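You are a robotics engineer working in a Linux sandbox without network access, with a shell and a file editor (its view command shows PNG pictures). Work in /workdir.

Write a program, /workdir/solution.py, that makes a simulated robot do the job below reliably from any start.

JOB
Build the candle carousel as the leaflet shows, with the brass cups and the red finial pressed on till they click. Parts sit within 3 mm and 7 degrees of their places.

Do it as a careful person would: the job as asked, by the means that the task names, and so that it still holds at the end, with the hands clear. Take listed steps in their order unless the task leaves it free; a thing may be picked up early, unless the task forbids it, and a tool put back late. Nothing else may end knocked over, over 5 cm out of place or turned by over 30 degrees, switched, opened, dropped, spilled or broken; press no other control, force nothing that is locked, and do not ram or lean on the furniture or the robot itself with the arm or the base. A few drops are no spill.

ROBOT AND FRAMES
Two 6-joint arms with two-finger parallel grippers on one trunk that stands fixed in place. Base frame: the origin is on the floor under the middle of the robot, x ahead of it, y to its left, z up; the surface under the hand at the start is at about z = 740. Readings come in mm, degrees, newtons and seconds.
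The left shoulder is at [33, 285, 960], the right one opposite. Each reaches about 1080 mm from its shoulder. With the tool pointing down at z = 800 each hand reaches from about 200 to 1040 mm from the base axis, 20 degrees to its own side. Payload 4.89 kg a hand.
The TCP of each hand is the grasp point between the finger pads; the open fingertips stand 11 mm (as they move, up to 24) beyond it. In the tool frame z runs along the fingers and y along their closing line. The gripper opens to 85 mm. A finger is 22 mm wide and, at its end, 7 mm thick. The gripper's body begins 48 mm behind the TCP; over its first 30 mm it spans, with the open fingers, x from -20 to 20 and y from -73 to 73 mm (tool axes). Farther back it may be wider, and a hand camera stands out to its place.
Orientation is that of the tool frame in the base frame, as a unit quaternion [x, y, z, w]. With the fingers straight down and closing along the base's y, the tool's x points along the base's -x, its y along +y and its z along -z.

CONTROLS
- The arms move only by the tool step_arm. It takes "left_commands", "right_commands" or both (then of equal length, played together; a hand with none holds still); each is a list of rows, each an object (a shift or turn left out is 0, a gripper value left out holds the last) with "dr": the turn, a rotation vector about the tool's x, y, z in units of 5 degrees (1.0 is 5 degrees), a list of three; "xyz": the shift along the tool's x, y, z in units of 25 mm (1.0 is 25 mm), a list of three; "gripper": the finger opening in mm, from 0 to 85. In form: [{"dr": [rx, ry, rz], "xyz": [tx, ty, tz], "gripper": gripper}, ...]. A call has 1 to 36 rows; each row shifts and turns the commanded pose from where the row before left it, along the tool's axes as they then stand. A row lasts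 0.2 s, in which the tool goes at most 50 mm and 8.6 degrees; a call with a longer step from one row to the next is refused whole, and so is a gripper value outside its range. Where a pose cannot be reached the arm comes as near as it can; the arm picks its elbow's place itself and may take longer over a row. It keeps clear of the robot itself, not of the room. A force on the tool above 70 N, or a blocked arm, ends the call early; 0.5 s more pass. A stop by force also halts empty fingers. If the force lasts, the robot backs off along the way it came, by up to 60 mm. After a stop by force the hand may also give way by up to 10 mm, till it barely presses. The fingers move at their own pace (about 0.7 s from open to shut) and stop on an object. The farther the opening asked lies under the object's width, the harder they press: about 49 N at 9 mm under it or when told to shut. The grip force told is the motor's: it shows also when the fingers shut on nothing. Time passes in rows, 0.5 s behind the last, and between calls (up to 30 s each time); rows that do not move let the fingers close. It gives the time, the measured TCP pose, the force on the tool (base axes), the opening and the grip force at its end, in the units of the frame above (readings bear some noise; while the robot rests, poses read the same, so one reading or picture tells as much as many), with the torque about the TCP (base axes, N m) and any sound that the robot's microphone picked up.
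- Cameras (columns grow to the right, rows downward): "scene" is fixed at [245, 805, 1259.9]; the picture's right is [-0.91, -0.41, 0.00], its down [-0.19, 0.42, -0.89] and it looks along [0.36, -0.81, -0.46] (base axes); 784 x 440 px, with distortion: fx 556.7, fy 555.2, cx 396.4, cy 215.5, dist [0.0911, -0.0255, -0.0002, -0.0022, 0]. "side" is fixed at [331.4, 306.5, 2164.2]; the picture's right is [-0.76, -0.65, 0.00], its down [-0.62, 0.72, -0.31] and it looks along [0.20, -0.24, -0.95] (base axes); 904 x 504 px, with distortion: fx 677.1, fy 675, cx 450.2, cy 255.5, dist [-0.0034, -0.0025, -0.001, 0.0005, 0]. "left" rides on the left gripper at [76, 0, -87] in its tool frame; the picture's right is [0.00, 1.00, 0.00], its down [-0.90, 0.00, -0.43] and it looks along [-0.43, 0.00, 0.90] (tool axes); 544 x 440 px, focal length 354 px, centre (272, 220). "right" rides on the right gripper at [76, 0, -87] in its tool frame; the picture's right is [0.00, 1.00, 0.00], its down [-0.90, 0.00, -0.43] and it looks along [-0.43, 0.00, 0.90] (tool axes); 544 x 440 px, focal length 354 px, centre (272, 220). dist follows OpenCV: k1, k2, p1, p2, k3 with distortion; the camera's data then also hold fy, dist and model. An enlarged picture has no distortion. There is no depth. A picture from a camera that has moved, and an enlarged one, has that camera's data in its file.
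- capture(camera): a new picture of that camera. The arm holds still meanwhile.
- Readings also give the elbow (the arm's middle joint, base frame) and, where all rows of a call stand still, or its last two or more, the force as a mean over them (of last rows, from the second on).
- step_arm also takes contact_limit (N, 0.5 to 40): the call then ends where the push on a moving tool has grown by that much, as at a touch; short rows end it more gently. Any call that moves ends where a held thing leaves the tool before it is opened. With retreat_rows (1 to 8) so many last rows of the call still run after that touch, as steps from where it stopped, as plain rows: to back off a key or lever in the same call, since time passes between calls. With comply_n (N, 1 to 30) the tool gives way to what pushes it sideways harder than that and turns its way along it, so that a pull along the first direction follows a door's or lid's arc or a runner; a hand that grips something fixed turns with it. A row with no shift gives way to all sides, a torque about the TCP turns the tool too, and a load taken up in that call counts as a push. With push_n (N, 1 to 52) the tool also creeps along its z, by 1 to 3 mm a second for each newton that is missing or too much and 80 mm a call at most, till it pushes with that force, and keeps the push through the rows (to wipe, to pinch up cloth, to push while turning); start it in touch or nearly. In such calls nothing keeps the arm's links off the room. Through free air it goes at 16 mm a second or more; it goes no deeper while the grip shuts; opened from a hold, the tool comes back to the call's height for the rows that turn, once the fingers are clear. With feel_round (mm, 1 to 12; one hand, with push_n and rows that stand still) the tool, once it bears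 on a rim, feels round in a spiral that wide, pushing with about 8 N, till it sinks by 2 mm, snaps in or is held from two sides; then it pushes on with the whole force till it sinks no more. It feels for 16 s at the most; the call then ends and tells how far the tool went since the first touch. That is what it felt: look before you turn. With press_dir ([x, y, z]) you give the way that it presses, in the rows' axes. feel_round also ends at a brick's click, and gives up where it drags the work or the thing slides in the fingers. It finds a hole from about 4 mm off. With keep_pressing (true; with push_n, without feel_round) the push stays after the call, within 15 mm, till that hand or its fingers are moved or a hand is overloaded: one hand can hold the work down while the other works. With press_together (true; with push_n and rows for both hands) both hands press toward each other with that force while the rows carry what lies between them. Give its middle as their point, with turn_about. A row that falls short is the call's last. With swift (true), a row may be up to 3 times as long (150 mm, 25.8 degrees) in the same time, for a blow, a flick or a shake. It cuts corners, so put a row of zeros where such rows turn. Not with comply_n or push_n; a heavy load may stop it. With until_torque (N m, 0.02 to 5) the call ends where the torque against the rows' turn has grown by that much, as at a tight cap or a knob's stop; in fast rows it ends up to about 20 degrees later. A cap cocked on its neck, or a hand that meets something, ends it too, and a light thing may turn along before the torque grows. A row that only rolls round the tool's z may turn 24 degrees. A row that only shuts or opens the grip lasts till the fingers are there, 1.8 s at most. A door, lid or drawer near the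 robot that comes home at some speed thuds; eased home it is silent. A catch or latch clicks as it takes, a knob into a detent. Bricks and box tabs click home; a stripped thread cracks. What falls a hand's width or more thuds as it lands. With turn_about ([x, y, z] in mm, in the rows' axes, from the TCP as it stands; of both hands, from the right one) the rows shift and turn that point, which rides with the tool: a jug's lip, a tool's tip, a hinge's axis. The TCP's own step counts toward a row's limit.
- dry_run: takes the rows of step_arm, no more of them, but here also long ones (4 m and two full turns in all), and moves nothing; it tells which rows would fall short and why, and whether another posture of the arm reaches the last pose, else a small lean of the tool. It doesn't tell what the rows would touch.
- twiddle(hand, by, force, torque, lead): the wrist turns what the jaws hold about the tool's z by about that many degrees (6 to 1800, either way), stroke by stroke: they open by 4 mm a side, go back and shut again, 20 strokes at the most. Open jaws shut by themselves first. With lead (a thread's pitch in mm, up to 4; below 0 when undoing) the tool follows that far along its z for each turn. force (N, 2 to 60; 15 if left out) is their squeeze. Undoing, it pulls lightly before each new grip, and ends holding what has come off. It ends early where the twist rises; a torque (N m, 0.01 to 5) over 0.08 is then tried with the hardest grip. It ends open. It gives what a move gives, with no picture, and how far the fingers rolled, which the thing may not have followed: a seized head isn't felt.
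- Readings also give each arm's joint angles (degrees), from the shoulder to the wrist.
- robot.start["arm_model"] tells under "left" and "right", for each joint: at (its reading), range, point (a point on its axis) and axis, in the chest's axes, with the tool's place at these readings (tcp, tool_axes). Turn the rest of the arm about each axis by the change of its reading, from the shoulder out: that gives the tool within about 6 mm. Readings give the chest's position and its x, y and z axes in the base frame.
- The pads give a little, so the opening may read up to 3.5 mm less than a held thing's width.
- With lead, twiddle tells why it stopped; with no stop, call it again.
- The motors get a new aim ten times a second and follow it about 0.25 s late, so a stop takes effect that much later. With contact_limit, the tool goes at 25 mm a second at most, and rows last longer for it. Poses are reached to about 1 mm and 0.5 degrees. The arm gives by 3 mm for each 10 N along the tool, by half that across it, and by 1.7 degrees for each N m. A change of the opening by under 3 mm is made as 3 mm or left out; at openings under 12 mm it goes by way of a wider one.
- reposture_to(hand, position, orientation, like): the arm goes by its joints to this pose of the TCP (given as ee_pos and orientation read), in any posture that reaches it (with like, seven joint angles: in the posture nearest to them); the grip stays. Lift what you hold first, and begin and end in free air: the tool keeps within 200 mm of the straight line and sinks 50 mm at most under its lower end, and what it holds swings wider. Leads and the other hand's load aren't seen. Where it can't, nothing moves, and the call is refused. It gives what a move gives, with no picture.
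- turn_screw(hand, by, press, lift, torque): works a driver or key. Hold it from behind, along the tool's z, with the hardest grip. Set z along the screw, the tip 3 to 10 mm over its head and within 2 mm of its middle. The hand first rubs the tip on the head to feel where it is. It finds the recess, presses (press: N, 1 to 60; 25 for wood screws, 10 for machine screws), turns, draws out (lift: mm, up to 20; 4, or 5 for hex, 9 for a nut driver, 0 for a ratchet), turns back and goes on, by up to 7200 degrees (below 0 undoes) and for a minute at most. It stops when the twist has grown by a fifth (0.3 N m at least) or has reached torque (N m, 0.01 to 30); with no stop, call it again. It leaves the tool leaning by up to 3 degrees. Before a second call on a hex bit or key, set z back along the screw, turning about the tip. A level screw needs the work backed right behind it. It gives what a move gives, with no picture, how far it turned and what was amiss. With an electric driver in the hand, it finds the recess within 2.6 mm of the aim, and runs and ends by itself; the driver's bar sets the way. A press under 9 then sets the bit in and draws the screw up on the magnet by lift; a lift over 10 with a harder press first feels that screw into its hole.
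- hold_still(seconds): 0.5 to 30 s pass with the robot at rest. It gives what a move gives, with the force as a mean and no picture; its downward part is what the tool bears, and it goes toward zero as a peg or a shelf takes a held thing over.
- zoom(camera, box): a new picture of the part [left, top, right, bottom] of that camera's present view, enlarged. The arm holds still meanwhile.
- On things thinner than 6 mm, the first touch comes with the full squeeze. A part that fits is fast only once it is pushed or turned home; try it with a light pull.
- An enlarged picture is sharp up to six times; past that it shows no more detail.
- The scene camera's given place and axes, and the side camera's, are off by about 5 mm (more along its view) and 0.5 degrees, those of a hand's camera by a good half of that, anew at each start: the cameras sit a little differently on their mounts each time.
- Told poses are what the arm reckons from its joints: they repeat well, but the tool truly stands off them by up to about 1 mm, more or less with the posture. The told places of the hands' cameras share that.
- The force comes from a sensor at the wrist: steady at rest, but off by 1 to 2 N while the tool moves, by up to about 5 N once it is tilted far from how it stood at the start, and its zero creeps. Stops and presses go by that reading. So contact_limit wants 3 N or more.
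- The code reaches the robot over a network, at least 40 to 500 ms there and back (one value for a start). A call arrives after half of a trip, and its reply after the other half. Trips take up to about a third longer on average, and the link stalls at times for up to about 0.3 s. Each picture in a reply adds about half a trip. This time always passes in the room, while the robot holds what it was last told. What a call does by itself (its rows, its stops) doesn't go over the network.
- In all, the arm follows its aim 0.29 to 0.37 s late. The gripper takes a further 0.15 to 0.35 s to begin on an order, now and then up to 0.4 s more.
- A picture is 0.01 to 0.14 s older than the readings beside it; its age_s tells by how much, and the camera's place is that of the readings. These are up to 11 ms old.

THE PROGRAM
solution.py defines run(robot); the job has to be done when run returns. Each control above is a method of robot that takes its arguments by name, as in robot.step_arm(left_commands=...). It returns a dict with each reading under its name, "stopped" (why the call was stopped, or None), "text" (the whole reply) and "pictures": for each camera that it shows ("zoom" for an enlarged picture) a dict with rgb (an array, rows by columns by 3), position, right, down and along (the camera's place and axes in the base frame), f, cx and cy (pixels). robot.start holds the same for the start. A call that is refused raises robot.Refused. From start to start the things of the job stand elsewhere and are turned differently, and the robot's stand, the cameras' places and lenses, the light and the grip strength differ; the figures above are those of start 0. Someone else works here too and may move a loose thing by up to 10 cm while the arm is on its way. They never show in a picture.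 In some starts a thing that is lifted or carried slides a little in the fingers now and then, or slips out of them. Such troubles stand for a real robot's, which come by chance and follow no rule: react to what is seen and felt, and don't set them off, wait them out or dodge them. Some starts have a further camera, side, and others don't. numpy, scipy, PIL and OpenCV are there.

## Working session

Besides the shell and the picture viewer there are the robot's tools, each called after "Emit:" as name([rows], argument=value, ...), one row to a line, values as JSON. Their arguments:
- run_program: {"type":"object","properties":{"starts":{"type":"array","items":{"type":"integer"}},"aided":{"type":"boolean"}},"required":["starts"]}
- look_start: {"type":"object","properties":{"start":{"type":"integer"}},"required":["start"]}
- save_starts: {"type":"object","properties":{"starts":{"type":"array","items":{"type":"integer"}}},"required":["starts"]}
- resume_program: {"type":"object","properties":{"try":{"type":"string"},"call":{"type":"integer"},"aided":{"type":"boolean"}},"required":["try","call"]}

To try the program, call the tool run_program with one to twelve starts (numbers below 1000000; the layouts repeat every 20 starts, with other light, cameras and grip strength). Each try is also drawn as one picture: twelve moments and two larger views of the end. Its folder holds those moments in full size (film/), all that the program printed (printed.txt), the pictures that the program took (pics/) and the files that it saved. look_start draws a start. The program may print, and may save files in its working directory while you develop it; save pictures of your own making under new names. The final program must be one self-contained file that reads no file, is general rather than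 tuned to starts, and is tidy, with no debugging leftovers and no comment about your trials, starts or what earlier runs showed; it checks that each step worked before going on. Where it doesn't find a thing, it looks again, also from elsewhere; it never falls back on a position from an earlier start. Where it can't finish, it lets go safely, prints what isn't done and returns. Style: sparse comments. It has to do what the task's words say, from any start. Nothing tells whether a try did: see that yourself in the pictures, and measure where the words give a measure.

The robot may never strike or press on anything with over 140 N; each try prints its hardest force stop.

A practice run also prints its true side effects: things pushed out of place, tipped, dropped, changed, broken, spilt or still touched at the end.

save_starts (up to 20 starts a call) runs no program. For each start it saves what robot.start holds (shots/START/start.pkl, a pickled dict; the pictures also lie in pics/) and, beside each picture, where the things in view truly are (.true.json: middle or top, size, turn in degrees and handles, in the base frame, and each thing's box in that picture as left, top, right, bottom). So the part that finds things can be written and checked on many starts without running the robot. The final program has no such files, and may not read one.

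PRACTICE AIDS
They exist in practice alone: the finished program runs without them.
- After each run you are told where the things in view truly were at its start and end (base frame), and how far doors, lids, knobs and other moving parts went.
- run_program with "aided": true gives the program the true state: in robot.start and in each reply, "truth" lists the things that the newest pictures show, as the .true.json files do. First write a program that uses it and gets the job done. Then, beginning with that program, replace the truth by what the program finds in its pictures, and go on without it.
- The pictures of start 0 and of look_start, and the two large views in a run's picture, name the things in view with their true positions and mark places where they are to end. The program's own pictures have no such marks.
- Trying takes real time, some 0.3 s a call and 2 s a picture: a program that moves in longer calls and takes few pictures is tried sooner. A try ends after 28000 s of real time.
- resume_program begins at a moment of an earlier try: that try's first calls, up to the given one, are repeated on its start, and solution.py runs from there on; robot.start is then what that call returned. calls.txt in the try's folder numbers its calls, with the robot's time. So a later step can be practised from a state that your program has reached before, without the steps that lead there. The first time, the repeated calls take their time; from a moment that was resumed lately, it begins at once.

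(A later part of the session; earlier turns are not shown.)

```bash
cd /workdir; cat src/a_head.py src/b_shapes.py src/c_parts.py src/d_vision.py
```

```text
"""Builds the candle carousel in the leaflet's order.

Parts are found by fitting the outlines of their shapes to the hand cameras'
pictures. Units are mm, N and degrees; poses are 4 x 4 matrices.
"""
from collections import Counter
from contextlib import suppress
from dataclasses import dataclass, replace
from functools import cached_property, lru_cache
from itertools import product

import cv2
import numpy as np
from scipy.optimize import least_squares
from scipy.spatial import ConvexHull, KDTree
from scipy.spatial.transform import Rotation

UP = np.array([0.0, 0.0, 1.0])


def unit(v):
    return v / np.maximum(np.linalg.norm(v, axis=-1, keepdims=True), 1e-12)


def frame(rotation=np.eye(3), origin=(0, 0, 0)):
    pose = np.eye(4)
    pose[:3, :3], pose[:3, 3] = rotation, origin
    return pose


def shift(x=0.0, y=0.0, z=0.0):
    return frame(origin=(x, y, z))


def turn(x=0.0, y=0.0, z=0.0):
    return frame(Rotation.from_rotvec([x, y, z], degrees=True).as_matrix())


def inverse(pose):
    return frame(pose[:3, :3].T, -pose[:3, :3].T @ pose[:3, 3])


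def carry(pose, points):
    return np.asarray(points, float) @ pose[:3, :3].T + pose[:3, 3]


def moved(pose, by):
    return shift(*by) @ pose


def raised(pose, by):
    return moved(pose, UP * by)


def spun(pose, x=0.0, y=0.0, z=0.0):
    """The pose turned about its own origin, by a rotation vector in base axes."""
    return frame(turn(x, y, z)[:3, :3] @ pose[:3, :3], pose[:3, 3])


def heading(v):
    return float(np.degrees(np.arctan2(v[1], v[0])))


def wrap(angle, period=360.0):
    return (angle + period / 2) % period - period / 2


def angle_between(a, b):
    return float(np.degrees(np.arccos(np.clip(unit(a) @ unit(b), -1, 1))))


def apart(a, b):
    """Level distance between two poses."""
    return float(np.linalg.norm(a[:2, 3] - b[:2, 3]))


# ---------------------------------------------------------------- shapes

class Lathe:
    """A turned solid. Its (r, z) profile runs from the foot outward, up and back in."""

    def __init__(self, colour, profile, at=(0, 0, 0)):
        self.colour, self.at = colour, np.array(at, float)
        self.profile = np.array(profile, float)
        self.run = np.diff(self.profile, axis=0)
        self.normals = unit(self.run[:, ::-1] * [1, -1])
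        r, z = self.profile.T
        self.centre = self.at + UP * (z.min() + z.max()) / 2
        self.radius = np.hypot(r.max(), np.ptp(z) / 2)
        self.corners = self.at + np.concatenate([self.sweep(rz, np.arange(24) * np.pi / 12) for rz in self.profile])

    @staticmethod
    def sweep(rz, phi):
        rz = np.broadcast_to(rz, (len(phi), 2))
        return np.stack([rz[:, 0] * np.cos(phi), rz[:, 0] * np.sin(phi), rz[:, 1]], 1)

    def outline(self, eye, step):
        """Rows of point, tangent, outward normal and 1 on a silhouette or 0 on a crease."""
        eye = eye - self.at
        rows = [np.zeros((0, 10))]
        for corner, before, after in zip(self.profile[1:], self.normals, self.normals[1:]):
            if corner[0] < 0.5:
                continue
            count = max(8, int(2 * np.pi * corner[0] / step))
            phi = (np.arange(count) + 0.5) * 2 * np.pi / count
            points = self.sweep(corner, phi)
            faces = [np.sum(self.sweep(n, phi) * (eye - points), 1) > 0 for n in (before, after)]
            rim = faces[0] != faces[1]
            keep = rim | (faces[0] & (before @ after < 0.87))
            rows.append(np.c_[points, self.sweep([1, 0], phi + np.pi / 2),
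                              self.sweep(unit(before + after), phi), rim][keep])
        reach, bearing = np.hypot(eye[0], eye[1]), np.arctan2(eye[1], eye[0])
        for start, run, (nr, nz) in zip(self.profile, self.run, self.normals):
            lean = nr * start[0] - nz * (eye[2] - start[1])
            if nr <= 0 or abs(lean) >= nr * reach:
                continue
            count = max(1, round(np.linalg.norm(run) / step))
            rz = start + run * (np.arange(count)[:, None] + 0.5) / count
            for side in (-1, 1):
                phi = np.full(count, bearing + side * np.arccos(lean / (nr * reach)))
                rows.append(np.c_[self.sweep(rz, phi), self.sweep(unit(run), phi),
                                  self.sweep([nr, nz], phi), np.ones(count)])
        rows = np.concatenate(rows)
        rows[:, :3] += self.at
        return rows

    def surface(self, step):
        """Rows of point and outward normal."""
        rows = []
        for start, run, normal in zip(self.profile, self.run, self.normals):
            count = max(1, round(np.linalg.norm(run) / step))
            for rz in start + run * (np.arange(count)[:, None] + 0.5) / count:
                phi = np.linspace(0, 2 * np.pi, max(4, int(2 * np.pi * rz[0] / step)), False)
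                rows.append(np.c_[self.sweep(rz, phi) + self.at, self.sweep(normal, phi)])
        return np.concatenate(rows)

    def hides(self, points, eye):
        p, d = (points - self.at)[:, None], (eye - points)[:, None]
        (r0, z0), (dr, dz) = self.profile[:-1].T, self.run.T
        dz = np.where(dz == 0, 1e-3, dz)
        k, m = r0 * dz + dr * (p[..., 2] - z0), dr * d[..., 2]
        a = dz ** 2 * np.sum(d[..., :2] ** 2, -1) - m ** 2
        b = dz ** 2 * np.sum((p * d)[..., :2], -1) - k * m
        c = dz ** 2 * np.sum(p[..., :2] ** 2, -1) - k ** 2
        hit = np.zeros(a.shape, bool)
        with np.errstate(invalid="ignore", divide="ignore"):
            root = np.sqrt(b * b - a * c)
            for t in ((-b - root) / a, (-b + root) / a):
                along = (p[..., 2] + t * d[..., 2] - z0) / dz
                hit |= (t > 0) & (t < 1) & (along >= 0) & (along <= 1)
        return hit.any(1)


class Hull:
    """A convex solid given by its corners."""

    def __init__(self, colour, corners):
        self.colour, self.corners = colour, np.array(corners, float)
        hull = ConvexHull(self.corners)
        self.planes, self.triangles = hull.equations, self.corners[hull.simplices]
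        self.centre = self.corners.mean(0)
        self.radius = np.linalg.norm(self.corners - self.centre, axis=1).max()
        self.edges = [(*np.delete(self.triangles[i], k, 0), self.planes[i, :3], self.planes[j, :3])
                      for i in range(len(self.planes)) for k, j in enumerate(hull.neighbors[i])
                      if i < j and self.planes[i, :3] @ self.planes[j, :3] < 0.999]

    def outline(self, eye, step):
        rows = [np.zeros((0, 10))]
        for a, b, before, after in self.edges:
            count = round(np.linalg.norm(b - a) / step)
            faces = before @ (eye - a) > 0, after @ (eye - a) > 0
            if count and any(faces):
                points = a + (b - a) * (np.arange(count)[:, None] + 0.5) / count
                rest = np.r_[unit(b - a), unit(before + after), faces[0] != faces[1]]
                rows.append(np.c_[points, np.tile(rest, (count, 1))])
        return np.concatenate(rows)

    def surface(self, step):
        rows = [np.zeros((0, 6))]
        for (a, b, c), plane in zip(self.triangles, self.planes):
            index = np.arange(round(np.linalg.norm(np.cross(b - a, c - a)) / 2 / step ** 2)) + 1
            u, v = np.sqrt(index * 0.7549 % 1)[:, None], (index * 0.5698 % 1)[:, None]
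            rows.append(np.c_[a + u * (b - a + v * (c - b)), np.tile(plane[:3], (len(index), 1))])
        return np.concatenate(rows)

    def hides(self, points, eye):
        height = points @ self.planes[:, :3].T + self.planes[:, 3]
        rate = (eye - points) @ self.planes[:, :3].T
        t = -height / np.where(rate == 0, 1e-12, rate)
        return np.where(rate < 0, t, 0).max(1) < np.where(rate < 0, 1, t).min(1)


def box(colour, xs, ys, zs):
    return Hull(colour, [(x, y, z) for x in xs for y in ys for z in zs])


def hidden(points, eye, bodies):
    """Which points the eye can't see for the bodies, each a (solids, pose)."""
    covered = np.zeros(len(points), bool)
    for solids, pose in bodies:
        back = inverse(pose)
        local, source = carry(back, points), carry(back, eye)
        rays = unit(local - source)
        for solid in solids:
            near = np.linalg.norm(np.cross(rays, solid.centre - source), axis=1) < solid.radius
            near &= ~covered
            if near.any():
                covered[near] = solid.hides(local[near], source)
    return covered


# ---------------------------------------------------------------- the kit and the hand

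def peg(radius, height, at):
    return Lathe("pine", [(0, 0), (radius, 0), (radius, height - 1), (radius - 1, height), (0, height)], at)


def thirds(radius, z):
    return [turn(z=120 * k) @ shift(radius, 0, z) for k in range(3)]


def blade(angle):
    corners = [(x, side * y, z) for x, y in ((14, 3), (74, 16.2), (85, 9))
               for side in (-1, 1) for z in (-1, 1)]
    return Hull("pine", carry(turn(z=angle) @ shift(z=9) @ turn(x=24), corners))


@dataclass(eq=False)
class Kind:
    """period: the turn after which it looks the same, 0 if it is round.
    tips: the fingertips' height over its foot for a grip from the top.
    lies, waists: the tilts at which it rests on its side, and where to grip it then.
    host, seats, lead: what takes it, where, and how far it slides on.
    """
    name: str
    solids: list
    period: float = 0
    tips: float = 0
    lies: tuple = ()
    waists: tuple = ()
    host: "Kind" = None
    seats: list = ()
    lead: float = 0
    clicks: bool = False

    @cached_property
    def cloud(self):
        return np.concatenate([solid.surface(3.0)[:, :3] for solid in self.solids])

    @cached_property
    def marks(self):
        """The solids off its axis, which show how it is turned."""
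        return [solid for solid in self.solids if np.hypot(*solid.centre[:2]) > 10]

    @cached_property
    def core(self):
        return Kind(self.name, [solid for solid in self.solids if solid not in self.marks])

    @cached_property
    def height(self):
        return self.cloud[:, 2].max()

    @cached_property
    def radius(self):
        return np.hypot(*self.cloud[:, :2].T).max()

    def resting(self, tilt, yaw=0.0, level=0.0):
        """Its pose when it rests at that tilt, with its middle over the origin."""
        pose = turn(z=yaw) @ turn(y=tilt) @ shift(z=-self.height / 2)
        return raised(pose, level - carry(pose, self.cloud)[:, 2].min())


BASE_TOP, SOCKET = 21.0, 6.0
BASE = Kind("base", [
    Lathe("pine", [(0, 0), (103.5, 0), (103.5, 4), (105, 6.5), (105, 16), (103.8, 18.5), (101.3, 20.3),
                   (97.5, 21), (0, 21)]),
    Lathe("steel", [(0, 21), (3, 21), (3, 57.3), (1.5, 58.8), (0, 58.8)]),
    *(peg(4, 10, seat[:3, 3]) for seat in thirds(82, BASE_TOP))], period=120)
BEARING = Kind("bearing", [
    Lathe("steel", [(3.3, 1.1), (4.35, 0), (10.4, 0), (11, 0.6), (11, 11.4), (10.4, 12), (4.35, 12),
                    (3.3, 10.9), (3.3, 1.1)])],
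    tips=3, lies=(90,), waists=(11, 6), host=BASE, seats=[shift(z=BASE_TOP)], lead=38)
TURNTABLE = Kind("turntable", [
    Lathe("white", [(0, 0), (51, 0), (52, 1), (52, 7), (51, 8), (11, 8), (11, 30), (0, 30)]),
    peg(5, 14, (0, 0, 30)), *(peg(3, 8, seat[:3, 3]) for seat in thirds(36, 8))],
    period=120, tips=13, host=BASE, seats=[shift(z=33) @ turn(z=60)], lead=26)
TREE = Kind("tree", [
    Lathe("green", [(0, 11), (13.4, 11), (13.4, 21), (9.3, 25), (10.75, 26), (10.75, 34), (7.4, 38),
                    (7.2, 43.5), (1, 55), (0, 55)]),
    Lathe("pine", [(0, 0), (11.3, 0), (12, 0.7), (12, 4), (7, 6.5), (7, 11), (0, 11)])],
    tips=9, lies=(90, 102), waists=(13, 22), host=TURNTABLE, seats=thirds(36, 8), lead=8)
CUP = Kind("brass cup", [
    Lathe("brass", [(0, 0), (16, 0), (17, 1), (17, 3), (10.5, 5), (10.5, 30), (8.35, 30), (7.3, 28.9),
                    (7.3, 15), (0, 15)])],
    tips=8, lies=(103,), waists=(21, 4), host=BASE, seats=thirds(82, BASE_TOP), lead=10, clicks=True)
CANDLE = Kind("candle", [
    Lathe("red", [(0, 0), (6, 0), (7, 1), (7, 64), (2.5, 70), (0, 70)]),
    Lathe("white", [(0, 70), (0.6, 70), (0.6, 75.7), (0, 75.7)])],
    tips=40, lies=(90,), waists=(28, 50, 12), host=CUP, seats=[shift(z=15)], lead=15)
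COLUMN = Kind("column", [
    Lathe("pine", [(0, 0), (13.2, 0), (14, 0.8), (14, 20), (7.5, 26), (7.5, 59.3), (9.5, 64), (7.5, 68.5),
                   (7.5, 98), (12, 103), (12, 110), (4, 110), (4, 154), (3, 155), (0, 155)])],
    tips=116, lies=(91,), waists=(42, 84, 132), host=TURNTABLE, seats=[shift(z=30)], lead=14)
FAN = Kind("fan wheel", [
    Lathe("red", [(4.25, 1), (5.3, 0), (12, 0), (13, 1), (13, 33), (12, 34), (5.3, 34), (4.25, 33), (4.25, 1)]),
    *(blade(45 * k) for k in range(8))],
    period=45, tips=18, host=COLUMN, seats=[shift(z=110)], lead=45)
FINIAL = Kind("finial", [
    Lathe("red", [(0, 12), (4, 12), (4, 1), (5, 0), (10, 0), (10, 12), (10.5, 16), (8.5, 22), (3.2, 27.7),
                  (0.8, 35), (0, 35)])],
    tips=3, lies=(88, 108), waists=(12.5,), host=COLUMN, seats=[shift(z=145)], lead=10, clicks=True)

STEPS = [BEARING, TURNTABLE, TREE, CUP, CANDLE, COLUMN, FAN, FINIAL]

BLOCK = Kind("candle block", [box("pine", (-72, 72), (-24, 24), (0, 22))], period=180)
LEAFLET = Kind("leaflet", [Hull("white", [(x, y, z) for x, z in ((0, 0), (193, 0), (153, 265))
                                          for y in (-210, 210)])], period=360)
DOME = Kind("glass dome", [
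    Lathe("brass", [(0, 166), (13.5, 166), (13.5, 171), (9.6, 175), (9.6, 189), (0, 189)]),
    Lathe("glass", [(0, 0), (66, 0), (66, 115), (58, 140), (38, 160), (0, 166)])])
CLOCK = Kind("clock", [
    Hull("brass", [(x, 29 * np.cos(a), 50 + 29 * np.sin(a)) for x in (-13, 13) for a in np.arange(16) * np.pi / 8]),
    box("pine", (-24, 24), (-40, 40), (0, 21))], period=180)

CAMERA_ON_TOOL = frame(np.array([[0, 1, 0], [-0.90298, 0, -0.42969], [-0.42969, 0, 0.90298]]).T,
                       (76.3, 0, -87.5))
WRIST = [Lathe("black", [(0, -295), (44, -295), (44, -90), (30, -70), (0, -70)]),
         box("black", (-60, -40), (-25, 25), (-150, -90)),
         Hull("black", np.r_[carry(CAMERA_ON_TOOL, [(x, y, z) for x in (-23, 23) for y in (-17, 17)
                                                    for z in (-30, 1)]), [(40, -12, -135), (40, 12, -135)]])]


def finger_reach(gap):
    """How far the fingertips stand beyond the TCP."""
    return 23.5 - 12.8 * (gap / 85) ** 2.5


@lru_cache
def finger_solids(gap):
    tip, half = finger_reach(gap), gap / 2
    solids = []
    for side in (-1, 1):
        pad = [(x, half + y, tip + z) for x in (-11, 11) for y, z in ((0, 0), (8, 0), (21, -38), (0, -38))]
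        links = [(x, half + y, tip - 38) for x in (-14, 14) for y in (0, 26)]
        links += [(x, y, z) for x in (-20, 20) for y, z in ((half, -48), (60 + gap / 6, -48),
                                                            (60 + gap / 6, -95), (min(half, 10), -95))]
        solids += [Hull("black", np.multiply(corners, [1, side, 1])) for corners in (pad, links)]
    return solids


@lru_cache
def hand_cloud(gap):
    fingers = finger_solids(gap)
    edges = [np.linspace(a, b, 10) for pad in fingers[::2] for a, b, *_ in pad.edges]
    skins = [solid.surface(5.0) for solid in fingers] + [solid.surface(12.0) for solid in WRIST]
    return np.concatenate(edges + [skin[:, :3] for skin in skins])


# ---------------------------------------------------------------- vision

FOCAL, WIDTH, HEIGHT = 354.0, 544, 440
EDGE_CONTRAST = 0.03
GREY = (-0.5, -0.7), (-0.05, -0.09), (0.05, 0.08)
COLOURS = {  # lowest tints, highest tints, softness
    "red": ((0.4, -0.5), (3, 1), (0.3, 0.2)),
    "green": ((-3, -0.2), (-0.4, 1), (0.3, 0.2)),
    "brass": ((-0.12, 0.38), (0.4, 3), (0.1, 0.2)),
    "pine": ((-0.04, 0.065), (0.22, 0.48), (0.04, 0.07)),
    "white": GREY, "steel": GREY}


def camera_pose(picture):
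    u, _, vt = np.linalg.svd(np.stack([picture[k] for k in ("right", "down", "along")], 1))
    return frame(u @ vt, picture["position"])


class View:
    """One picture of a hand's camera, with the table's top at z = 0."""

    def __init__(self, picture, arm, gap):
        self.picture, self.arm, self.gap, self.rgb = picture, arm, gap, picture["rgb"]
        self.f, self.middle = picture["f"], np.array([picture["cx"], picture["cy"]]) - 0.5
        self.holding = [(arm.load.kind.solids, arm.held)] if arm.load else []
        self.calibrate(arm.mount, arm.level)

    def calibrate(self, mount, level):
        """mount is the camera's true pose in its told one, level the table's told height."""
        told = shift(z=-level) @ camera_pose(self.picture)
        self.tool, self.pose = told @ inverse(CAMERA_ON_TOOL), told @ mount
        self.gripper = (finger_solids(round(self.gap)), self.tool)
        self.load = [(solids, self.tool @ held) for solids, held in self.holding]
        return self

    @property
    def eye(self):
        return self.pose[:3, 3]

    @property
    def projection(self):
        lens = np.array([[self.f, 0, self.middle[0]], [0, self.f, self.middle[1]], [0, 0, 1]])
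        return lens @ inverse(self.pose)[:3]

    def pixels(self, points):
        q = carry(inverse(self.pose), points)
        return self.f * q[..., :2] / np.maximum(q[..., 2:], 1.0) + self.middle

    def on_level(self, uv, z):
        """The points at height z that these pixels show."""
        rays = np.c_[(uv - self.middle) / self.f, np.ones(len(uv))] @ self.pose[:3, :3].T
        return self.eye + rays * (z - self.eye[2]) / rays[:, 2:]

    def inside(self, uv, margin=3):
        return np.all((uv > margin) & (uv < np.array(self.rgb.shape[1::-1]) - 1 - margin), -1)

    def scale(self, point):
        """Pixels to the millimetre at that point."""
        return self.f / max(carry(inverse(self.pose), point)[2], 1.0)

    def coarseness(self, point):
        return max(1, round(self.scale(point)))

    def sample(self, image, uv):
        uv = np.asarray(uv, np.float32)
        return cv2.remap(image, uv[..., 0], uv[..., 1], cv2.INTER_LINEAR,
                         borderMode=cv2.BORDER_REPLICATE)

    @cached_property
    def opponent(self):
        """Brightness and two stressed colour differences."""
        mix = np.array([[1 / 3, 1 / 3, 1 / 3], [1.3, -1.3, 0], [0.6, 0.6, -1.2]], np.float32)
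        return cv2.GaussianBlur(self.rgb.astype(np.float32) @ mix.T, (0, 0), 0.9)

    @cached_property
    def tints(self):
        """Red over green and green over blue, measured against the table's own."""
        logs = np.log(cv2.GaussianBlur(self.rgb.astype(np.float32), (0, 0), 0.8) + 12)
        tints = logs[..., :2] - logs[..., 1:]
        uv = self.pixels(np.mgrid[350:800:10, -350:450:10, 0:1].reshape(3, -1).T)
        u, v = uv[self.inside(uv)].astype(int).T
        return tints - np.median(tints[v, u][self.unmasked([self.gripper])[v, u] > 0], 0)

    def coloured(self, colour):
        """How well each pixel matches a colour, 0 to 1."""
        low, high, soft = np.array(COLOURS[colour], np.float32)
        return np.clip(np.minimum(self.tints - low, high - self.tints) / soft + 0.5, 0, 1).prod(2)

    def unmasked(self, bodies):
        """1 where a pixel shows none of the bodies."""
        mask = np.ones(self.rgb.shape[:2], np.float32)
        for solids, pose in bodies:
            for solid in solids:
                corners = cv2.convexHull(self.pixels(carry(pose, solid.corners)).round().astype(np.int32))
                cv2.fillConvexPoly(mask, corners, 0)
        return cv2.erode(mask, np.ones((5, 5)))

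    @lru_cache(maxsize=32)
    def edge_maps(self, shrink):
        """Edge strength, 0 to 1, for eight directions of the normal."""
        image = cv2.resize(self.opponent, None, fx=1 / shrink, fy=1 / shrink,
                           interpolation=cv2.INTER_AREA)
        level = cv2.GaussianBlur(image[..., 0], (0, 0), 2)[..., None] + 25
        gx, gy = (cv2.Scharr(image, -1, *order) / (32 * level) for order in ((1, 0), (0, 1)))
        across = [np.linalg.norm(gx * np.cos(a) + gy * np.sin(a), axis=2).astype(np.float32)
                  for a in np.arange(8) * np.pi / 8]
        maps = [np.maximum(across[k] - across[k - 4], 0) ** 2 for k in range(8)]
        return [cv2.GaussianBlur(m / (m + (1.3 * EDGE_CONTRAST) ** 2), (0, 0), 0.7) for m in maps]

    def trace(self, solids, pose, others=(), spacing=5.0):
        """The visible edges of a body: their rows, pixels, normals and rim flags."""
        eye = carry(inverse(pose), self.eye)
        step = spacing / self.scale(carry(pose, solids[0].centre))
        rows = np.concatenate([solid.outline(eye, step) for solid in solids])
        rows = rows[self.inside(self.pixels(carry(pose, rows[:, :3])))]
        lifted = carry(pose, rows[:, :3] + 0.1 * rows[:, 6:9])
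        rows = rows[~hidden(lifted, self.eye, [(solids, pose), self.gripper, *others])]
        uv = self.pixels(carry(pose, rows[:, :3]))
        along = unit(self.pixels(carry(pose, rows[:, :3] + 0.01 * rows[:, 3:6])) - uv)
        return rows, uv, along[:, ::-1] * [1, -1], rows[:, 9] > 0

    def nearest_edges(self, uv, normals, reach):
        """For each pixel, the offset along its normal of the best edge, and its strength."""
        steps = np.arange(-int(2 * reach) - 3, int(2 * reach) + 4) / 2
        line = uv[:, None] + normals[:, None] * steps[:, None]
        side = (normals[:, ::-1] * [1.5, -1.5])[:, None]
        colours = sum(self.sample(self.opponent, line + k * side) for k in (-1, 0, 1)) / 3
        slope = np.linalg.norm(colours[:, 2:] - colours[:, :-2], axis=2)
        slope /= colours[..., 0].mean(1, keepdims=True) + 25
        before, here, after, steps = slope[:, :-2], slope[:, 1:-1], slope[:, 2:], steps[2:-2]
        strength = here ** 2 / (here ** 2 + EDGE_CONTRAST ** 2) * ((here >= before) & (here > after))
        best = np.arange(len(uv)), np.argmax(strength * np.exp(-(steps / reach) ** 2), 1)
        bend = np.minimum(before - 2 * here + after, -1e-9)[best]
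        return steps[best[1]] + np.clip((before - after)[best] / bend, -1, 1) / 4, strength[best]

    def best_shift(self, uv, normals, rim, reach):
        """The shift in pixels that lays an outline best on the picture's edges."""
        shrink = 2 if reach > 12 else 1
        scores = shift_scores(self.edge_maps(shrink), (uv + 0.5) / shrink - 0.5, normals, rim,
                              int(np.ceil(reach / shrink)))
        peak = np.unravel_index(scores.argmax(), scores.shape)
        return (np.array(peak[::-1]) - len(scores) // 2) * shrink


def shift_scores(maps, uv, normals, rim, reach):
    scores = np.zeros((2 * reach + 1, 2 * reach + 1), np.float32)
    bins = np.round(np.arctan2(normals[:, 1], normals[:, 0]) * 8 / np.pi).astype(int) % 8
    weights = np.where(rim, 1.0, 0.6)
    height, width = maps[0].shape
    for (u, v), k, weight in zip(np.round(uv).astype(int) - reach, bins, weights):
        left, top = max(u, 0), max(v, 0)
        right, bottom = min(u + 2 * reach + 1, width), min(v + 2 * reach + 1, height)
        if left < right and top < bottom:
            scores[top - v:bottom - v, left - u:right - u] += weight * maps[k][top:bottom, left:right]
    return scores / max(weights.sum(), 1)


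@dataclass
class Fit:
    x: np.ndarray
    spread: np.ndarray
    support: float
    count: int


def fit_edges(scene, x, prior, reaches=(6, 4, 2.5, 2)):
    """Refines parameters x; scene(x) lists (view, solids, pose, other bodies).

    Outlines may swell a little all round, so that blur isn't taken for nearness.
    """
    x, weight = np.array(x, float), 1 / np.r_[prior, 0.08] ** 2
    for reach in reaches:
        items = scene(x)
        rows, uv, normals, rim = zip(*(view.trace(*body) for view, *body in items))
        if sum(map(len, rows)) < 12:
            return Fit(x, np.array(prior, float), 0.0, 0)
        found = [item[0].nearest_edges(a, b, reach) for item, a, b in zip(items, uv, normals) if len(a)]
        offsets, strength = (np.concatenate(column) for column in zip(*found))
        uv, normals, rim = (np.concatenate(column) for column in (uv, normals, rim))
        slopes = []
        for *nudge, swell in np.eye(len(x) + 1) * 0.02:
            nudged = [view.pixels(carry(pose, r[:, :3] + swell * r[:, 9:] * r[:, 6:9]))
                      for (view, _, pose, _), r in zip(scene(x + nudge), rows)]
            slopes.append(np.sum((np.concatenate(nudged) - uv) * normals, 1) / 0.02)
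        slopes, change = np.array(slopes), np.zeros(len(x) + 1)
        kind = np.where(rim, 1.0, 0.6)
        for _ in range(8):
            miss = offsets - change @ slopes
            trust = 0.25 * kind * strength / (1 + (miss / (0.35 * reach)) ** 2) ** 2
            normal = (slopes * trust) @ slopes.T + np.diag(weight)
            change = np.linalg.solve(normal, (slopes * trust) @ offsets - weight * np.r_[x, 0])
        x = x + change[:-1]
    support = np.sum(kind * strength * (np.abs(miss) < 1.5)) / kind.sum()
    return Fit(x, np.sqrt(np.diag(np.linalg.inv(normal)))[:-1], float(support), len(miss))


def fit_body(views, solids, posed, prior, search, others=()):
    """Fits posed(x) to the views, first trying shifts of up to search mm in the first."""
    x, view = np.zeros(len(prior)), views[0]
    rows, uv, normals, rim = view.trace(solids, posed(x), others)
    if search and len(rows) >= 12:
        points = rows[:, :3]
        reach = min(search * view.scale(carry(posed(x), points.mean(0))), 160)
        wanted = view.best_shift(uv, normals, rim, reach)
        slopes = np.array([(view.pixels(carry(posed(nudge), points)) - uv).ravel() / 0.02
                           for nudge in np.eye(len(x)) * 0.02])
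        x = np.linalg.solve(slopes @ slopes.T / len(points) + np.diag(4 / np.square(prior)),
                            slopes @ np.tile(wanted, len(points)) / len(points))
    return fit_edges(lambda x: [(v, solids, posed(x), others) for v in views], x, prior)
```

```bash
cd /workdir; cat src/e_measure.py src/f_arm.py
```

```text
# ---------------------------------------------------------------- measuring

def nudged(pose, x):
    """The pose shifted by x[:3] and turned about its origin by x[3:], in base axes."""
    return spun(moved(pose, x[:3]), *x[3:6])


def outline_scores(view, solids, pose, others, reach=1):
    """How well an outline lies on the picture's edges at each shift, on pixels of about a millimetre or more."""
    shrink = view.coarseness(carry(pose, solids[0].centre))
    _, uv, normals, rim = view.trace(solids, pose, others, spacing=2.0 * shrink)
    scores = shift_scores(view.edge_maps(shrink), (uv + 0.5) / shrink - 0.5, normals, rim, reach)
    return scores * len(uv) / (len(uv) + 10)


def best_turn(views, kind, pose, others=()):
    """The pose turned about its own axis so that its marks match the pictures."""
    def match(twist):
        score = sum(outline_scores(view, kind.marks, pose @ turn(z=twist), others).max() for view in views)
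        return score * (1 - abs(twist) / 1000)

    return pose @ turn(z=max(np.arange(-kind.period / 2, kind.period / 2, 150 / kind.radius), key=match))


def measure(views, kind, pose, others=(), search=0.0, height=0.7, tilt=0.1, spin=None):
    """Refines a part's pose; height, tilt and spin say how unsure these are."""
    if spin is None:
        spin = 3.0 if kind.period else 0.01
    prior = [5, 5, height, tilt, tilt, spin]
    fit = fit_body(views, kind.solids, lambda x: nudged(pose, x), prior, search, others)
    return nudged(pose, fit.x), fit


def measure_lying(views, kind, pose, others, search):
    """As measure, for a part on its side that may point either way and rest at any of its tilts."""
    middle, level = carry(pose, UP * kind.height / 2) * [1, 1, 0], carry(pose, kind.cloud)[:, 2].min()
    reach, best = int(search * views[0].scale(middle)) + 1, (pose, 0.0)
    for tilt, ahead in product(kind.lies, heading(pose[:3, 2]) + np.array([0, 180])):
        poses = [moved(kind.resting(tilt, ahead + yaw, level), middle) for yaw in range(-30, 31, 10)]
        start = max(poses, key=lambda p: sum(outline_scores(view, kind.solids, p, others, reach).max()
                                             for view in views))
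        fitted, fit = measure(views, kind, start, others, search, height=2, tilt=3, spin=12)
        best = max(best, (fitted, fit.support), key=lambda option: option[1])
    return best


def measure_anyhow(views, kind, places, others):
    """Likely poses of a part that may lean any way and whose middle is at one of the places."""
    centre, core, starts = places.mean(0), kind.core, []
    steps = [np.round((view.pixels(places) - view.pixels(centre)) / view.coarseness(centre)).astype(int)
             for view in views]
    count = int(np.clip(core.height * 5, 150, 600))
    for index in range(count):
        axis = turn(z=137.5 * index) @ turn(y=np.degrees(np.arccos(1 - (2 * index + 1) / count)))
        pose, total = shift(*centre) @ axis @ shift(z=-core.height / 2), 0
        for view, step in zip(views, steps):
            reach = np.abs(step).max()
            total = total + outline_scores(view, core.solids, pose, [], reach)[tuple(step.T[::-1] + reach)]
        starts.append((total.max(), moved(pose, places[total.argmax()] - centre)))
    for _, pose in sorted(starts, key=lambda start: -start[0])[:10]:
        for _ in range(2):
            pose, _ = measure(views, core, pose, others, height=4, tilt=8, spin=8)
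        if kind.period:
            pose, _ = measure(views, kind, best_turn(views, kind, pose, others), others, height=2, tilt=2)
        yield pose


def grain(view, points):
    """The wood's grain at a grid of points, evened out for light."""
    image = np.log(view.sample(view.opponent, view.pixels(points))[..., 0] + 10)
    return cv2.GaussianBlur(image, (0, 0), 1) - cv2.GaussianBlur(image, (0, 0), 6)


def patch_offset(patch, area):
    """Where a patch lies in a larger area, from its middle; None if that is unclear."""
    scores = cv2.matchTemplate(area, patch, cv2.TM_CCOEFF_NORMED)
    row, column = np.unravel_index(scores[1:-1, 1:-1].argmax(), np.subtract(scores.shape, 2))
    s = scores[row:row + 3, column:column + 3]
    twist = (s[2, 2] + s[0, 0] - s[0, 2] - s[2, 0]) / 4
    bend = -np.array([[s[1] @ [1, -2, 1], twist], [twist, s[:, 1] @ [1, -2, 1]]])
    if s[1, 1] < 0.7 or np.linalg.eigvalsh(bend)[0] < 0.001:
        return None
    slope = np.array([s[1, 2] - s[1, 0], s[2, 1] - s[0, 1]]) / 2
    return np.array([column, row]) + 1 - len(scores) // 2 + np.linalg.solve(bend, slope)


def camera_mount(views, base):
    """How the camera sits on the hand, such that all views agree on the base's grain; or None."""
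    steps = np.arange(-200, 201) / 2
    grid = carry(base, np.stack([*np.meshgrid(steps, steps), np.full((401, 401), BASE_TOP)], -1))
    spots = [(i, j) for i in range(75, 326, 25) for j in range(75, 326, 25)
             if 60 < np.hypot(i - 200, j - 200) < 132]

    def mounted(x):
        return [view.calibrate(frame(turn(*x[3:])[:3, :3], x[:3]), view.arm.level) for view in views]

    def misses(x):
        places = np.array([view.on_level(uv, BASE_TOP) for view, uv in zip(mounted(x), pixels)])
        return (places - places.mean(0))[..., :2].ravel()

    x = np.zeros(6)
    for reach in (44, 24):
        images, matches = [grain(view, grid) for view in mounted(x)], []
        for i, j in spots:
            offsets = [patch_offset(images[0][i - 20:i + 21, j - 20:j + 21],
                                    image[i - reach:i + reach + 1, j - reach:j + reach + 1]) for image in images]
            if all(offset is not None for offset in offsets):
                matches.append([view.pixels(grid[i, j] + base[:3, :2] @ offset / 2)
                                for view, offset in zip(views, offsets)])
        if len(matches) < 8:
            return None
        pixels = np.swapaxes(matches, 0, 1)
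        x = least_squares(misses, x, loss="soft_l1", f_scale=0.2).x
    return frame(turn(*x[3:])[:3, :3], x[:3]) if np.median(np.abs(misses(x))) < 0.3 else None
# ---------------------------------------------------------------- arms

DOWN = frame(np.diag([-1.0, 1.0, -1.0]))
TABLE = 740.0
NEAREST_WRIST, RIGHTMOST_WRIST, FARTHEST = 170.0, -560.0, 980.0
STILL = {"xyz": [0, 0, 0]}


class Trouble(Exception):
    """A step went wrong in a way that a fresh look and another try may mend."""


def pointing(position, yaw):
    return shift(*position) @ turn(z=yaw) @ DOWN


def rotation_vector(matrix):
    return Rotation.from_matrix(matrix[:3, :3]).as_rotvec(degrees=True)


def lean_of(axis):
    """The rotation vector that tips the vertical onto the axis."""
    return unit(np.cross(UP, axis)) * angle_between(UP, axis)


def lean_and_yaw(tool):
    lean = lean_of(-tool[:3, 2])
    return lean, heading(-(turn(*-lean) @ tool)[:3, 0])


def plumb(tool):
    return pointing(tool[:3, 3], lean_and_yaw(tool)[1])


class Chain:
    """The arm's kinematics, without its dummy joint."""

    USED = [0, 1, 3, 4, 5, 6]

    def __init__(self, model, chest):
        self.home, self.limits, points, axes = (np.array(model[key], float)[self.USED]
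                                                for key in ("at", "range", "point", "axis"))
        self.points, self.axes = carry(chest, points), unit(axes @ chest[:3, :3].T)
        u, _, vt = np.linalg.svd(np.array(model["tool_axes"]).T)
        self.tool = chest @ frame(u @ vt, model["tcp"])

    def forward(self, q):
        turns = Rotation.from_rotvec(self.axes * (q - self.home)[:, None], degrees=True).as_matrix()
        pose, points, axes = np.eye(4), [], []
        for point, axis, rotation in zip(self.points, self.axes, turns):
            points.append(carry(pose, point))
            axes.append(pose[:3, :3] @ axis)
            pose = pose @ frame(rotation, point - rotation @ point)
        return pose @ self.tool, np.array(points), np.array(axes)

    def solve(self, goal, q):
        """Joint angles near q that reach the goal with room to spare, or None."""
        for _ in range(25):
            pose, points, axes = self.forward(q)
            error = np.r_[(goal - pose)[:3, 3] / 300, np.radians(rotation_vector(goal @ inverse(pose)))]
            if np.abs(error).max() < 2e-3:
                spare = np.minimum(q - self.limits[:, 0], self.limits[:, 1] - q)
                bent = q[2] > 16 and abs(np.sin(np.radians(q[4]))) > 0.3
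                return q if spare.min() > 4 and bent else None
            jacobian = np.c_[np.cross(axes, pose[:3, 3] - points) / 300, axes]
            step = jacobian @ np.linalg.solve(jacobian.T @ jacobian + 1e-4 * np.eye(6), error)
            q = q + np.degrees(step * min(1, 0.5 / np.abs(step).max()))
        return None


class Arm:
    """Poses are kept in the frame of the camera's told pose, which the pictures share."""

    def __init__(self, robot, side):
        start = robot.start
        self.robot, self.side, self.reply = robot, side, start
        chest = frame(np.array(start["chest axes"]).T, start["chest position"])
        self.chain = Chain(start["arm_model"][side], shift(z=-TABLE) @ chest)
        self.mount, self.level, self.bias = np.eye(4), TABLE, -TABLE * UP
        self.aim = self.tool
        self.home = self.tool, np.array(self.reading("joint angles"))[Chain.USED]
        self.load, self.held, self.width = None, None, 0.0
        self.looks, self.snapped = 0, False

    def reading(self, name):
        return self.reply[f"{self.side}_{name}"]

    @property
    def tool(self):
        return frame(Rotation.from_quat(self.reading("orientation")).as_matrix(),
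                     self.reading("ee_pos") + self.bias)

    @property
    def gap(self):
        return float(np.clip(self.reading("finger_gap"), 0, 85))

    @property
    def emptied(self):
        return self.gap < self.width - 5

    @property
    def force(self):
        return np.array(self.reply.get(f"{self.side}_mean force", self.reading("force")))

    def outward(self, tool):
        """The yaw at which the wrist is in the middle of its turn."""
        offset = tool[:2, 3] - self.chain.points[0, :2]
        aside = np.degrees(np.arcsin(min(1, 135 / np.linalg.norm(offset))))
        return heading(offset) + aside * np.sign(self.chain.points[0, 1])

    def twist(self, tool):
        return abs(wrap(lean_and_yaw(tool)[1] - self.outward(tool)))

    def between(self, start, goal, fractions):
        """Poses on the straight way, turning the way round that the wrist can."""
        ends = []
        for tool in (start, goal):
            lean, yaw = lean_and_yaw(tool)
            ends.append(np.r_[tool[:3, 3], lean, self.outward(tool) + wrap(yaw - self.outward(tool))])
        a, b = ends
        return [spun(pointing(v[:3], v[6]), *v[3:6]) for v in a + np.outer(fractions, b - a)]

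    def leg(self, start, goal, pace=40.0, eased=True):
        poses = [start] + self.between(start, goal, np.arange(1, 5) / 4)
        swing = sum(np.linalg.norm(rotation_vector(a.T @ b)) for a, b in zip(poses, poses[1:]))
        length = max(np.linalg.norm((goal - start)[:3, 3]) / pace, swing / 7.5)
        count = max(1, int(np.ceil(length * (1.5 if eased else 1))))
        s = np.arange(1, count + 1) / count
        return self.between(start, goal, s * s * (3 - 2 * s) if eased else s)

    def links(self, tool):
        """Points along the forearm and the wrist at this pose, or None if it is out of reach."""
        start, q = self.home
        for pose in self.between(start, tool, (0.35, 0.7, 1)):
            q = self.chain.solve(pose, q)
            if q is None:
                return None
        joints = self.chain.forward(q)[1][2:]
        if joints[1:, 0].min() < NEAREST_WRIST or joints[:, 1].min() < RIGHTMOST_WRIST:
            return None
        return np.concatenate([np.linspace(a, b, count) for a, b, count in zip(joints, joints[1:], (14, 5, 4))])

    def within_reach(self, tool):
        """The pose, drawn toward the shoulder if it is too far out."""
        inward = unit((self.chain.points[0] - tool[:3, 3]) * [1, 1, 0])
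        poses = (moved(tool, inward * way) for way in range(0, 160, 10))
        return next((pose for pose in poses if self.links(pose) is not None), tool)

    def send(self, rows, **options):
        self.reply = self.robot.step_arm(**{f"{self.side}_commands": rows}, **options)
        self.snapped |= "snap" in self.reply.get("heard", "")
        return self.reply["stopped"]

    def rows(self, poses):
        steps = [inverse(a) @ b for a, b in zip([self.aim] + poses, poses)]
        return [{"xyz": (step[:3, 3] / 25).tolist(), "dr": (rotation_vector(step) / 5).tolist()}
                for step in steps]

    def follow(self, poses, gap=None, **options):
        """Runs through the poses; gives why it was stopped, or None."""
        for first in range(0, len(poses), 36):
            rows = self.rows(poses[first:first + 36])
            if gap is not None:
                rows[0]["gripper"] = float(gap)
            stopped = self.send(rows, **options)
            self.aim = self.tool if stopped else poses[first:first + 36][-1]
            if self.load and self.emptied:
                raise Trouble(f"the {self.load.kind.name} has slipped out")
            if stopped:
                return stopped
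        return None

    def move(self, *waypoints, gap=None, pace=40.0, rest=2):
        poses = []
        for start, goal in zip((self.aim, *waypoints), waypoints):
            if np.abs(goal - start).max() > 1e-3:
                poses += self.leg(start, goal, pace) + [goal]
        stopped = self.follow(poses + [waypoints[-1]] * max(rest, not poses), gap)
        miss = np.linalg.norm((self.tool - self.aim)[:3, 3])
        if stopped or miss > 6:
            self.aim = self.tool
            raise Trouble(f"the {self.side} arm did not get there ({stopped or f'{miss:.0f} mm off'})")
        if rest:
            self.aim, = self.between(self.aim, self.tool, [0.3])

    def feel(self, goal, limit, pace):
        """Goes straight to the goal, pace mm a row; tells whether it was stopped on the way."""
        start = self.aim
        stopped = self.follow(self.leg(start, goal, pace, eased=False), contact_limit=limit)
        if stopped:
            way = unit((goal - start)[:3, 3])
            self.aim = moved(start, way * (way @ (self.aim - start)[:3, 3]))
        return bool(stopped)

    def sink(self, depth, limit, pace):
        return self.feel(raised(self.aim, -depth), limit, pace)

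    def press(self, force):
        """Pushes down in steps, yielding sideways, till the force or a snap comes; then eases off."""
        for _ in range(14):
            push = self.force
            if self.snapped or push[2] > force:
                break
            goal = moved(self.aim, [*(0.1 * push[:2]), -min(4, 0.4 * (force - push[2]) + 0.5)])
            if self.follow([goal] * 4):
                break
        self.follow(self.leg(self.aim, raised(self.aim, (self.tool - self.aim)[2, 3]), 6))

    def grip(self, gap):
        self.send([{**STILL, "gripper": float(np.clip(gap, 0, 85))}, STILL, STILL])

    def look(self, centre=None, size=None):
        """A picture; enlarged, if given a point and the size in mm to show round it."""
        if centre is None:
            picture = self.robot.capture(camera=self.side)["pictures"][self.side]
        else:
            x, y, depth = carry(inverse(self.tool @ CAMERA_ON_TOOL @ self.mount), centre)
            full = np.array([WIDTH, HEIGHT])
            half = full / 2 * np.clip(size * FOCAL / depth / HEIGHT, 1 / 6, 1)
            middle = np.clip(full / 2 + np.array([x, y]) * FOCAL / depth, half, full - half)
            frame_box = np.r_[middle - half, middle + half].tolist()
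            picture = self.robot.zoom(camera=self.side, box=frame_box)["pictures"]["zoom"]
        view = View(picture, self, self.gap)
        self.looks += 1
        self.rebase((view.tool - self.tool)[:3, 3] / self.looks)
        return view

    def rebase(self, change):
        self.bias, self.aim = self.bias + change, moved(self.aim, change)
```

```bash
cd /workdir; cat src/g_bench.py src/h_find.py src/i_grips.py
```

```text
# ---------------------------------------------------------------- the bench

ROOMY = 25.0


@dataclass(eq=False)
class Thing:
    """local is its pose on its host, or on the table if it has none."""
    kind: Kind
    local: np.ndarray
    host: "Thing" = None
    seat: int = None

    @property
    def pose(self):
        return self.host.pose @ self.local if self.host else self.local

    @pose.setter
    def pose(self, pose):
        self.local = inverse(self.host.pose) @ pose if self.host else pose

    @property
    def tilt(self):
        return angle_between(self.pose[:3, 2], UP)

    @property
    def middle(self):
        return carry(self.pose, UP * self.kind.height / 2)

    @property
    def cloud(self):
        return carry(self.pose, self.kind.cloud)


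class Space:
    """Tells how much room an arm has among the given things."""

    def __init__(self, arm, things):
        self.arm = arm
        self.tree = KDTree(np.concatenate([[(0, 0, -1000)]] + [thing.cloud for thing in things]),
                           balanced_tree=False)

    def distance(self, points, limit):
        return min(self.tree.query(points, distance_upper_bound=limit)[0].min(), limit)

    def room(self, tools, gap, loaded=False):
        """The least clearance over the poses, up to ROOMY; negative if one can't be taken."""
        hand, least = hand_cloud(round(gap)), ROOMY
        if loaded and self.arm.load:
            hand = np.r_[hand, carry(self.arm.held, self.arm.load.kind.cloud[::3])]
        for tool in tools:
            links, points = self.arm.links(tool), carry(tool, hand)
            if links is None or points[:, 2].min() < 1 or points[hand[:, 2] < -30, 2].min() < 8:
                return -1.0
            least = min(least, self.distance(points, ROOMY), self.distance(links, ROOMY + 55) - 55,
                        links[:, 2].min() - 55)
            if least < 2:
                break
        return least

    def route(self, goal, gap):
        """Waypoints to the goal, crossing at the lowest height that has room, if need be with the tool plumb."""
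        arm, best = self.arm, (0.0, None)
        enough = min(ROOMY, *(self.room([end], gap, True) for end in (arm.aim, goal))) - 2
        lowest = max(arm.aim[2, 3], goal[2, 3])
        for ends in ((arm.aim, goal), (plumb(arm.aim), plumb(goal))):
            for height in np.arange(lowest, max(480, lowest + 1), 25):
                tops = [arm.within_reach(raised(end, height - end[2, 3])) for end in ends]
                rising, crossing, sinking = (arm.leg(a, b, 20, eased=False)
                                             for a, b in zip([arm.aim, *tops], [*tops, goal]))
                across = self.room(crossing, gap, True)
                if across > best[0] and self.room(rising + sinking, gap, True) >= max(min(enough, 8), 0):
                    best = across, [*tops, goal]
                if best[0] >= ROOMY:
                    return best[1]
        if best[1] is None:
            raise Trouble(f"the {arm.side} arm has no clear way")
        return best[1]
# ---------------------------------------------------------------- finding

CELL, CORNER, CELLS = 4.0, np.array([140.0, -520.0]), (240, 355)
TOPS = {BASE: BASE_TOP, BLOCK: 22.0, TURNTABLE: 8.0}


def probes(kind, stance):
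    """Points that should show a kind's colour, and points round them that should not."""
    if kind is LEAFLET:
        ys = np.linspace(-200, 200, 12)
        return ([(5 + 0.58 * z, y, z) for y in ys for z in (3, 12, 45)],
                [(-10, y, 0) for y in ys] + [(x, y, 0) for x in (5, 15, 25) for y in (-245, -225, 225, 245)])
    solid = kind.solids[0]
    skin = np.random.default_rng(0).permutation(solid.surface(solid.radius / 10))
    points, normals = carry(stance, skin[:, :3]), skin[:, 3:] @ stance[:3, :3].T
    count, margin = 24 + int(solid.radius / 3), min(8 + solid.radius / 4, 25)
    return ((points - 2.5 * normals)[normals[:, 2] > -0.5][:count],
            (points + margin * unit(normals * [1, 1, 0]))[np.abs(normals[:, 2]) < 0.8][:count * 2 // 3])


class Patches:
    """Where the views show a kind's colour that no known thing accounts for."""

    def __init__(self, views, kind, known):
        self.kind, self.views, self.maps, self.slices = kind, views, [], {}
        colour = kind.solids[0].colour
        alike = [([solid for solid in thing.kind.solids
                   if thing.kind is LEAFLET or COLOURS.get(solid.colour) is COLOURS[colour]], thing.pose)
                 for thing in known]
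        for view in views:
            free = view.unmasked([view.gripper, *alike])
            if colour == "pine":
                free *= 1 - np.maximum(view.coloured("red"), view.coloured("green"))
            self.maps.append(np.dstack([view.coloured(colour) * free, free]))

    def slice(self, z):
        """The views laid over one another on a level plane, in half cells."""
        if z not in self.slices:
            plane = [[CELL / 2, 0, CORNER[0]], [0, CELL / 2, CORNER[1]], [0, 0, z], [0, 0, 1]]
            self.slices[z] = sum(cv2.warpPerspective(image, view.projection @ plane, (2 * CELLS[0], 2 * CELLS[1]),
                                                     flags=cv2.INTER_LINEAR | cv2.WARP_INVERSE_MAP)
                                 for view, image in zip(self.views, self.maps))
        return self.slices[z]

    def share(self, points):
        """For each cell, the share of the points that show the colour if set down there."""
        sums = sum(cv2.warpAffine(self.slice(3 * round(z / 3)), np.array([[2, 0, 2 * x / CELL], [0, 2, 2 * y / CELL]]),
                                  CELLS, flags=cv2.INTER_NEAREST | cv2.WARP_INVERSE_MAP) for x, y, z in points)
        return sums[..., 0] / (sums[..., 1] + 0.25 * len(points))

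    def score(self, stance):
        inner, outer = probes(self.kind, stance)
        return self.share(inner) - 0.5 * self.share(outer)

    def peaks(self, stances, area, count):
        """The likeliest poses in the area, each after its score."""
        scores = np.array([self.score(stance) for stance in stances])
        best, which = scores.max(0) * area, scores.argmax(0)
        for _ in range(count):
            row, column = np.unravel_index(best.argmax(), best.shape)
            yield best[row, column], moved(stances[which[row, column]], [*(CORNER + CELL * np.array([column, row])), 0])
            cv2.circle(best, (int(column), int(row)), int((min(self.kind.solids[0].radius, 80) / 2 + 10) / CELL), 0, -1)


def cells_under(points):
    area = np.zeros(CELLS[::-1], np.float32)
    return cv2.fillConvexPoly(area, cv2.convexHull(np.int32((points[:, :2] - CORNER) / CELL + 0.5)), 1)


def stances(kind, known):
    """Sets of poses, one for each way that a thing may rest, each with the cells where it may."""
    table = cells_under(np.array([(x, y) for x in (0, FARTHEST) for y in (-2000, 2000)]))
    yaws = range(0, 180, 15) if kind.period == 180 else [0]
    yield [turn(z=yaw) @ shift(z=SOCKET * (kind is CANDLE)) for yaw in yaws], table
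    if kind.lies:
        yield [kind.resting(kind.lies[0], yaw) for yaw in range(0, 360, 20)], table
    for thing in (thing for thing in known if kind.host and thing.kind in TOPS):
        level = thing.pose[2, 3] + TOPS[thing.kind]
        area = cells_under(carry(thing.pose, thing.kind.solids[0].corners))
        yield [shift(z=level + up) for up in range(0, 200 if thing.kind is BASE else 1, 10)], area
        if kind.lies:
            yield [kind.resting(kind.lies[0], yaw, level) for yaw in range(0, 360, 20)], area


def examine(views, kind, pose, others):
    """The pose fitted to the views that show it best, and how well their edges bear it out."""
    shown = {view: len(view.trace(kind.solids, pose, others)[0]) for view in views}
    views = [view for view in sorted(views, key=shown.get, reverse=True)[:3] if shown[view] > 6]
    if not views:
        return pose, 0.0
    if pose[2, 2] < 0.8:
        return measure_lying(views, kind, pose, others, search=4 + kind.radius / 8)
    pose, fit = measure(views, kind, pose, others, search=4 + kind.radius / 8, height=2,
                        spin=1 if kind is LEAFLET else 8)
    if kind.period in (45, 120):
        pose, fit = measure(views, kind, best_turn(views, kind, pose, others), others, height=2)
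    return pose, fit.support


def clash(thing, other):
    """Whether the thing would stand in the other one."""
    if thing.kind is other.kind is LEAFLET:
        return apart(thing.pose, other.pose) < 400
    core = thing.kind.solids[0]
    middle = carry(thing.pose, core.centre)
    if other.kind in (LEAFLET, BASE, TURNTABLE):
        return hidden(middle[None], middle + 300 * UP, [(other.kind.solids[:1], other.pose)])[0]
    least = max(18, 0.7 * core.radius) if other.kind is thing.kind else 18 * (other.kind is not BLOCK)
    return np.linalg.norm(carry(other.pose, other.kind.solids[0].centre) - middle) < least


def find(views, kind, count, known, least):
    """Up to count more things of a kind whose colour and outline match by at least so much."""
    patches, others = Patches(views, kind, known), [(thing.kind.solids, thing.pose) for thing in known]
    peaks = [peak for poses, area in stances(kind, known) for peak in patches.peaks(poses, area, count + 5)]
    matches, found = [], []
    for colour, pose in sorted(peaks, key=lambda peak: -peak[0]):
        if 0.9 * colour < (found[-1][0] if len(found) == count else least):
            break
        if not any(clash(Thing(kind, pose), other) for other in known):
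            pose, support = examine(views, kind, pose, others)
            matches.append((support * colour, Thing(kind, pose)))
        found = []
        for score, thing in sorted(matches, key=lambda match: -match[0]):
            taken = known + [other for _, other in found]
            if score > least and len(found) < count and not any(clash(thing, other) for other in taken):
                found.append((score, thing))
    return [thing for _, thing in found]


# ---------------------------------------------------------------- grips

@dataclass
class Grip:
    """local is the tool's pose in the thing's frame, gap the opening to come with."""
    arm: Arm
    thing: Thing
    local: np.ndarray
    width: float
    gap: float

    @property
    def tool(self):
        return self.thing.pose @ self.local


def hover(thing, tool):
    """The pose, drawn upward along its pads, at which the hand clears the thing."""
    way = unit(UP - tool[2, 1] * tool[:3, 1])
    lowest = carry(tool, hand_cloud(30))[:, 2].min()
    return moved(tool, way * (thing.cloud[:, 2].max() + 15 - lowest) / way[2])


def pinch(thing, tips):
    """The tool's pose and the width with the fingertips there; None if the pads get no firm hold."""
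    x, y, z = carry(inverse(tips) @ thing.pose, thing.kind.core.cloud).T
    near, firm = y[(np.abs(x) < 13) & (z < 2)], y[(np.abs(x) < 8) & (z < -2) & (z > -36)]
    if not len(firm) or np.ptp(near) > min(np.ptp(firm) + 1.5, 79):
        return None
    return tips @ shift(y=(near.max() + near.min()) / 2, z=-finger_reach(np.ptp(near))), np.ptp(near)


def grips(thing):
    """Sets of what pinch gives, the best set first. Pitch is the tool's angle to the thing's axis."""
    kind, floor = thing.kind, thing.cloud[:, 2].min()
    along = turn(z=heading(thing.pose[:3, 2]))
    pose = thing.pose if kind.period else shift(*thing.pose[:3, 3]) @ along @ turn(y=thing.tilt)
    rolls = np.arange(22.5, 360, 45) if kind is FAN else np.arange(0, 360, 15)

    def pitched(heights, pitches):
        return [pose @ shift(z=height) @ turn(z=roll) @ turn(y=pitch) @ DOWN
                for height, pitch, roll in product(heights, pitches, rolls)]

    def lowered(poses):
        return [raised(tips, max(floor + 2.5 + 11 * abs(tips[2, 0]) - tips[2, 3], -4))
                for tips in poses if abs(tips[2, 1]) < 0.05]

    ends = [shift(*thing.middle) @ along @ turn(z=yaw) @ turn(y=lean) @ DOWN
            for yaw in (-90, 90) for lean in (-20, 0, 20) if 70 < thing.tilt < 115]
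    for poses in (*(pitched([kind.tips + pitch / 5], {pitch, -pitch}) for pitch in (0, 15, 30)),
                  lowered(pitched(kind.waists[:1], (52, 58))),  # these can stand it up, camera on top
                  lowered(pitched(kind.waists, np.outer((55, 70, 85, 100, 115, 135), (1, -1)).ravel())),
                  lowered(pitched(kind.waists, (-155, 155, 180)) + ends)):
        found = [pinch(thing, tips) for tips in poses if tips[2, 2] < -0.63 and abs(tips[2, 1]) < 0.6]
        if any(found):
            yield [grip for grip in found if grip]
```

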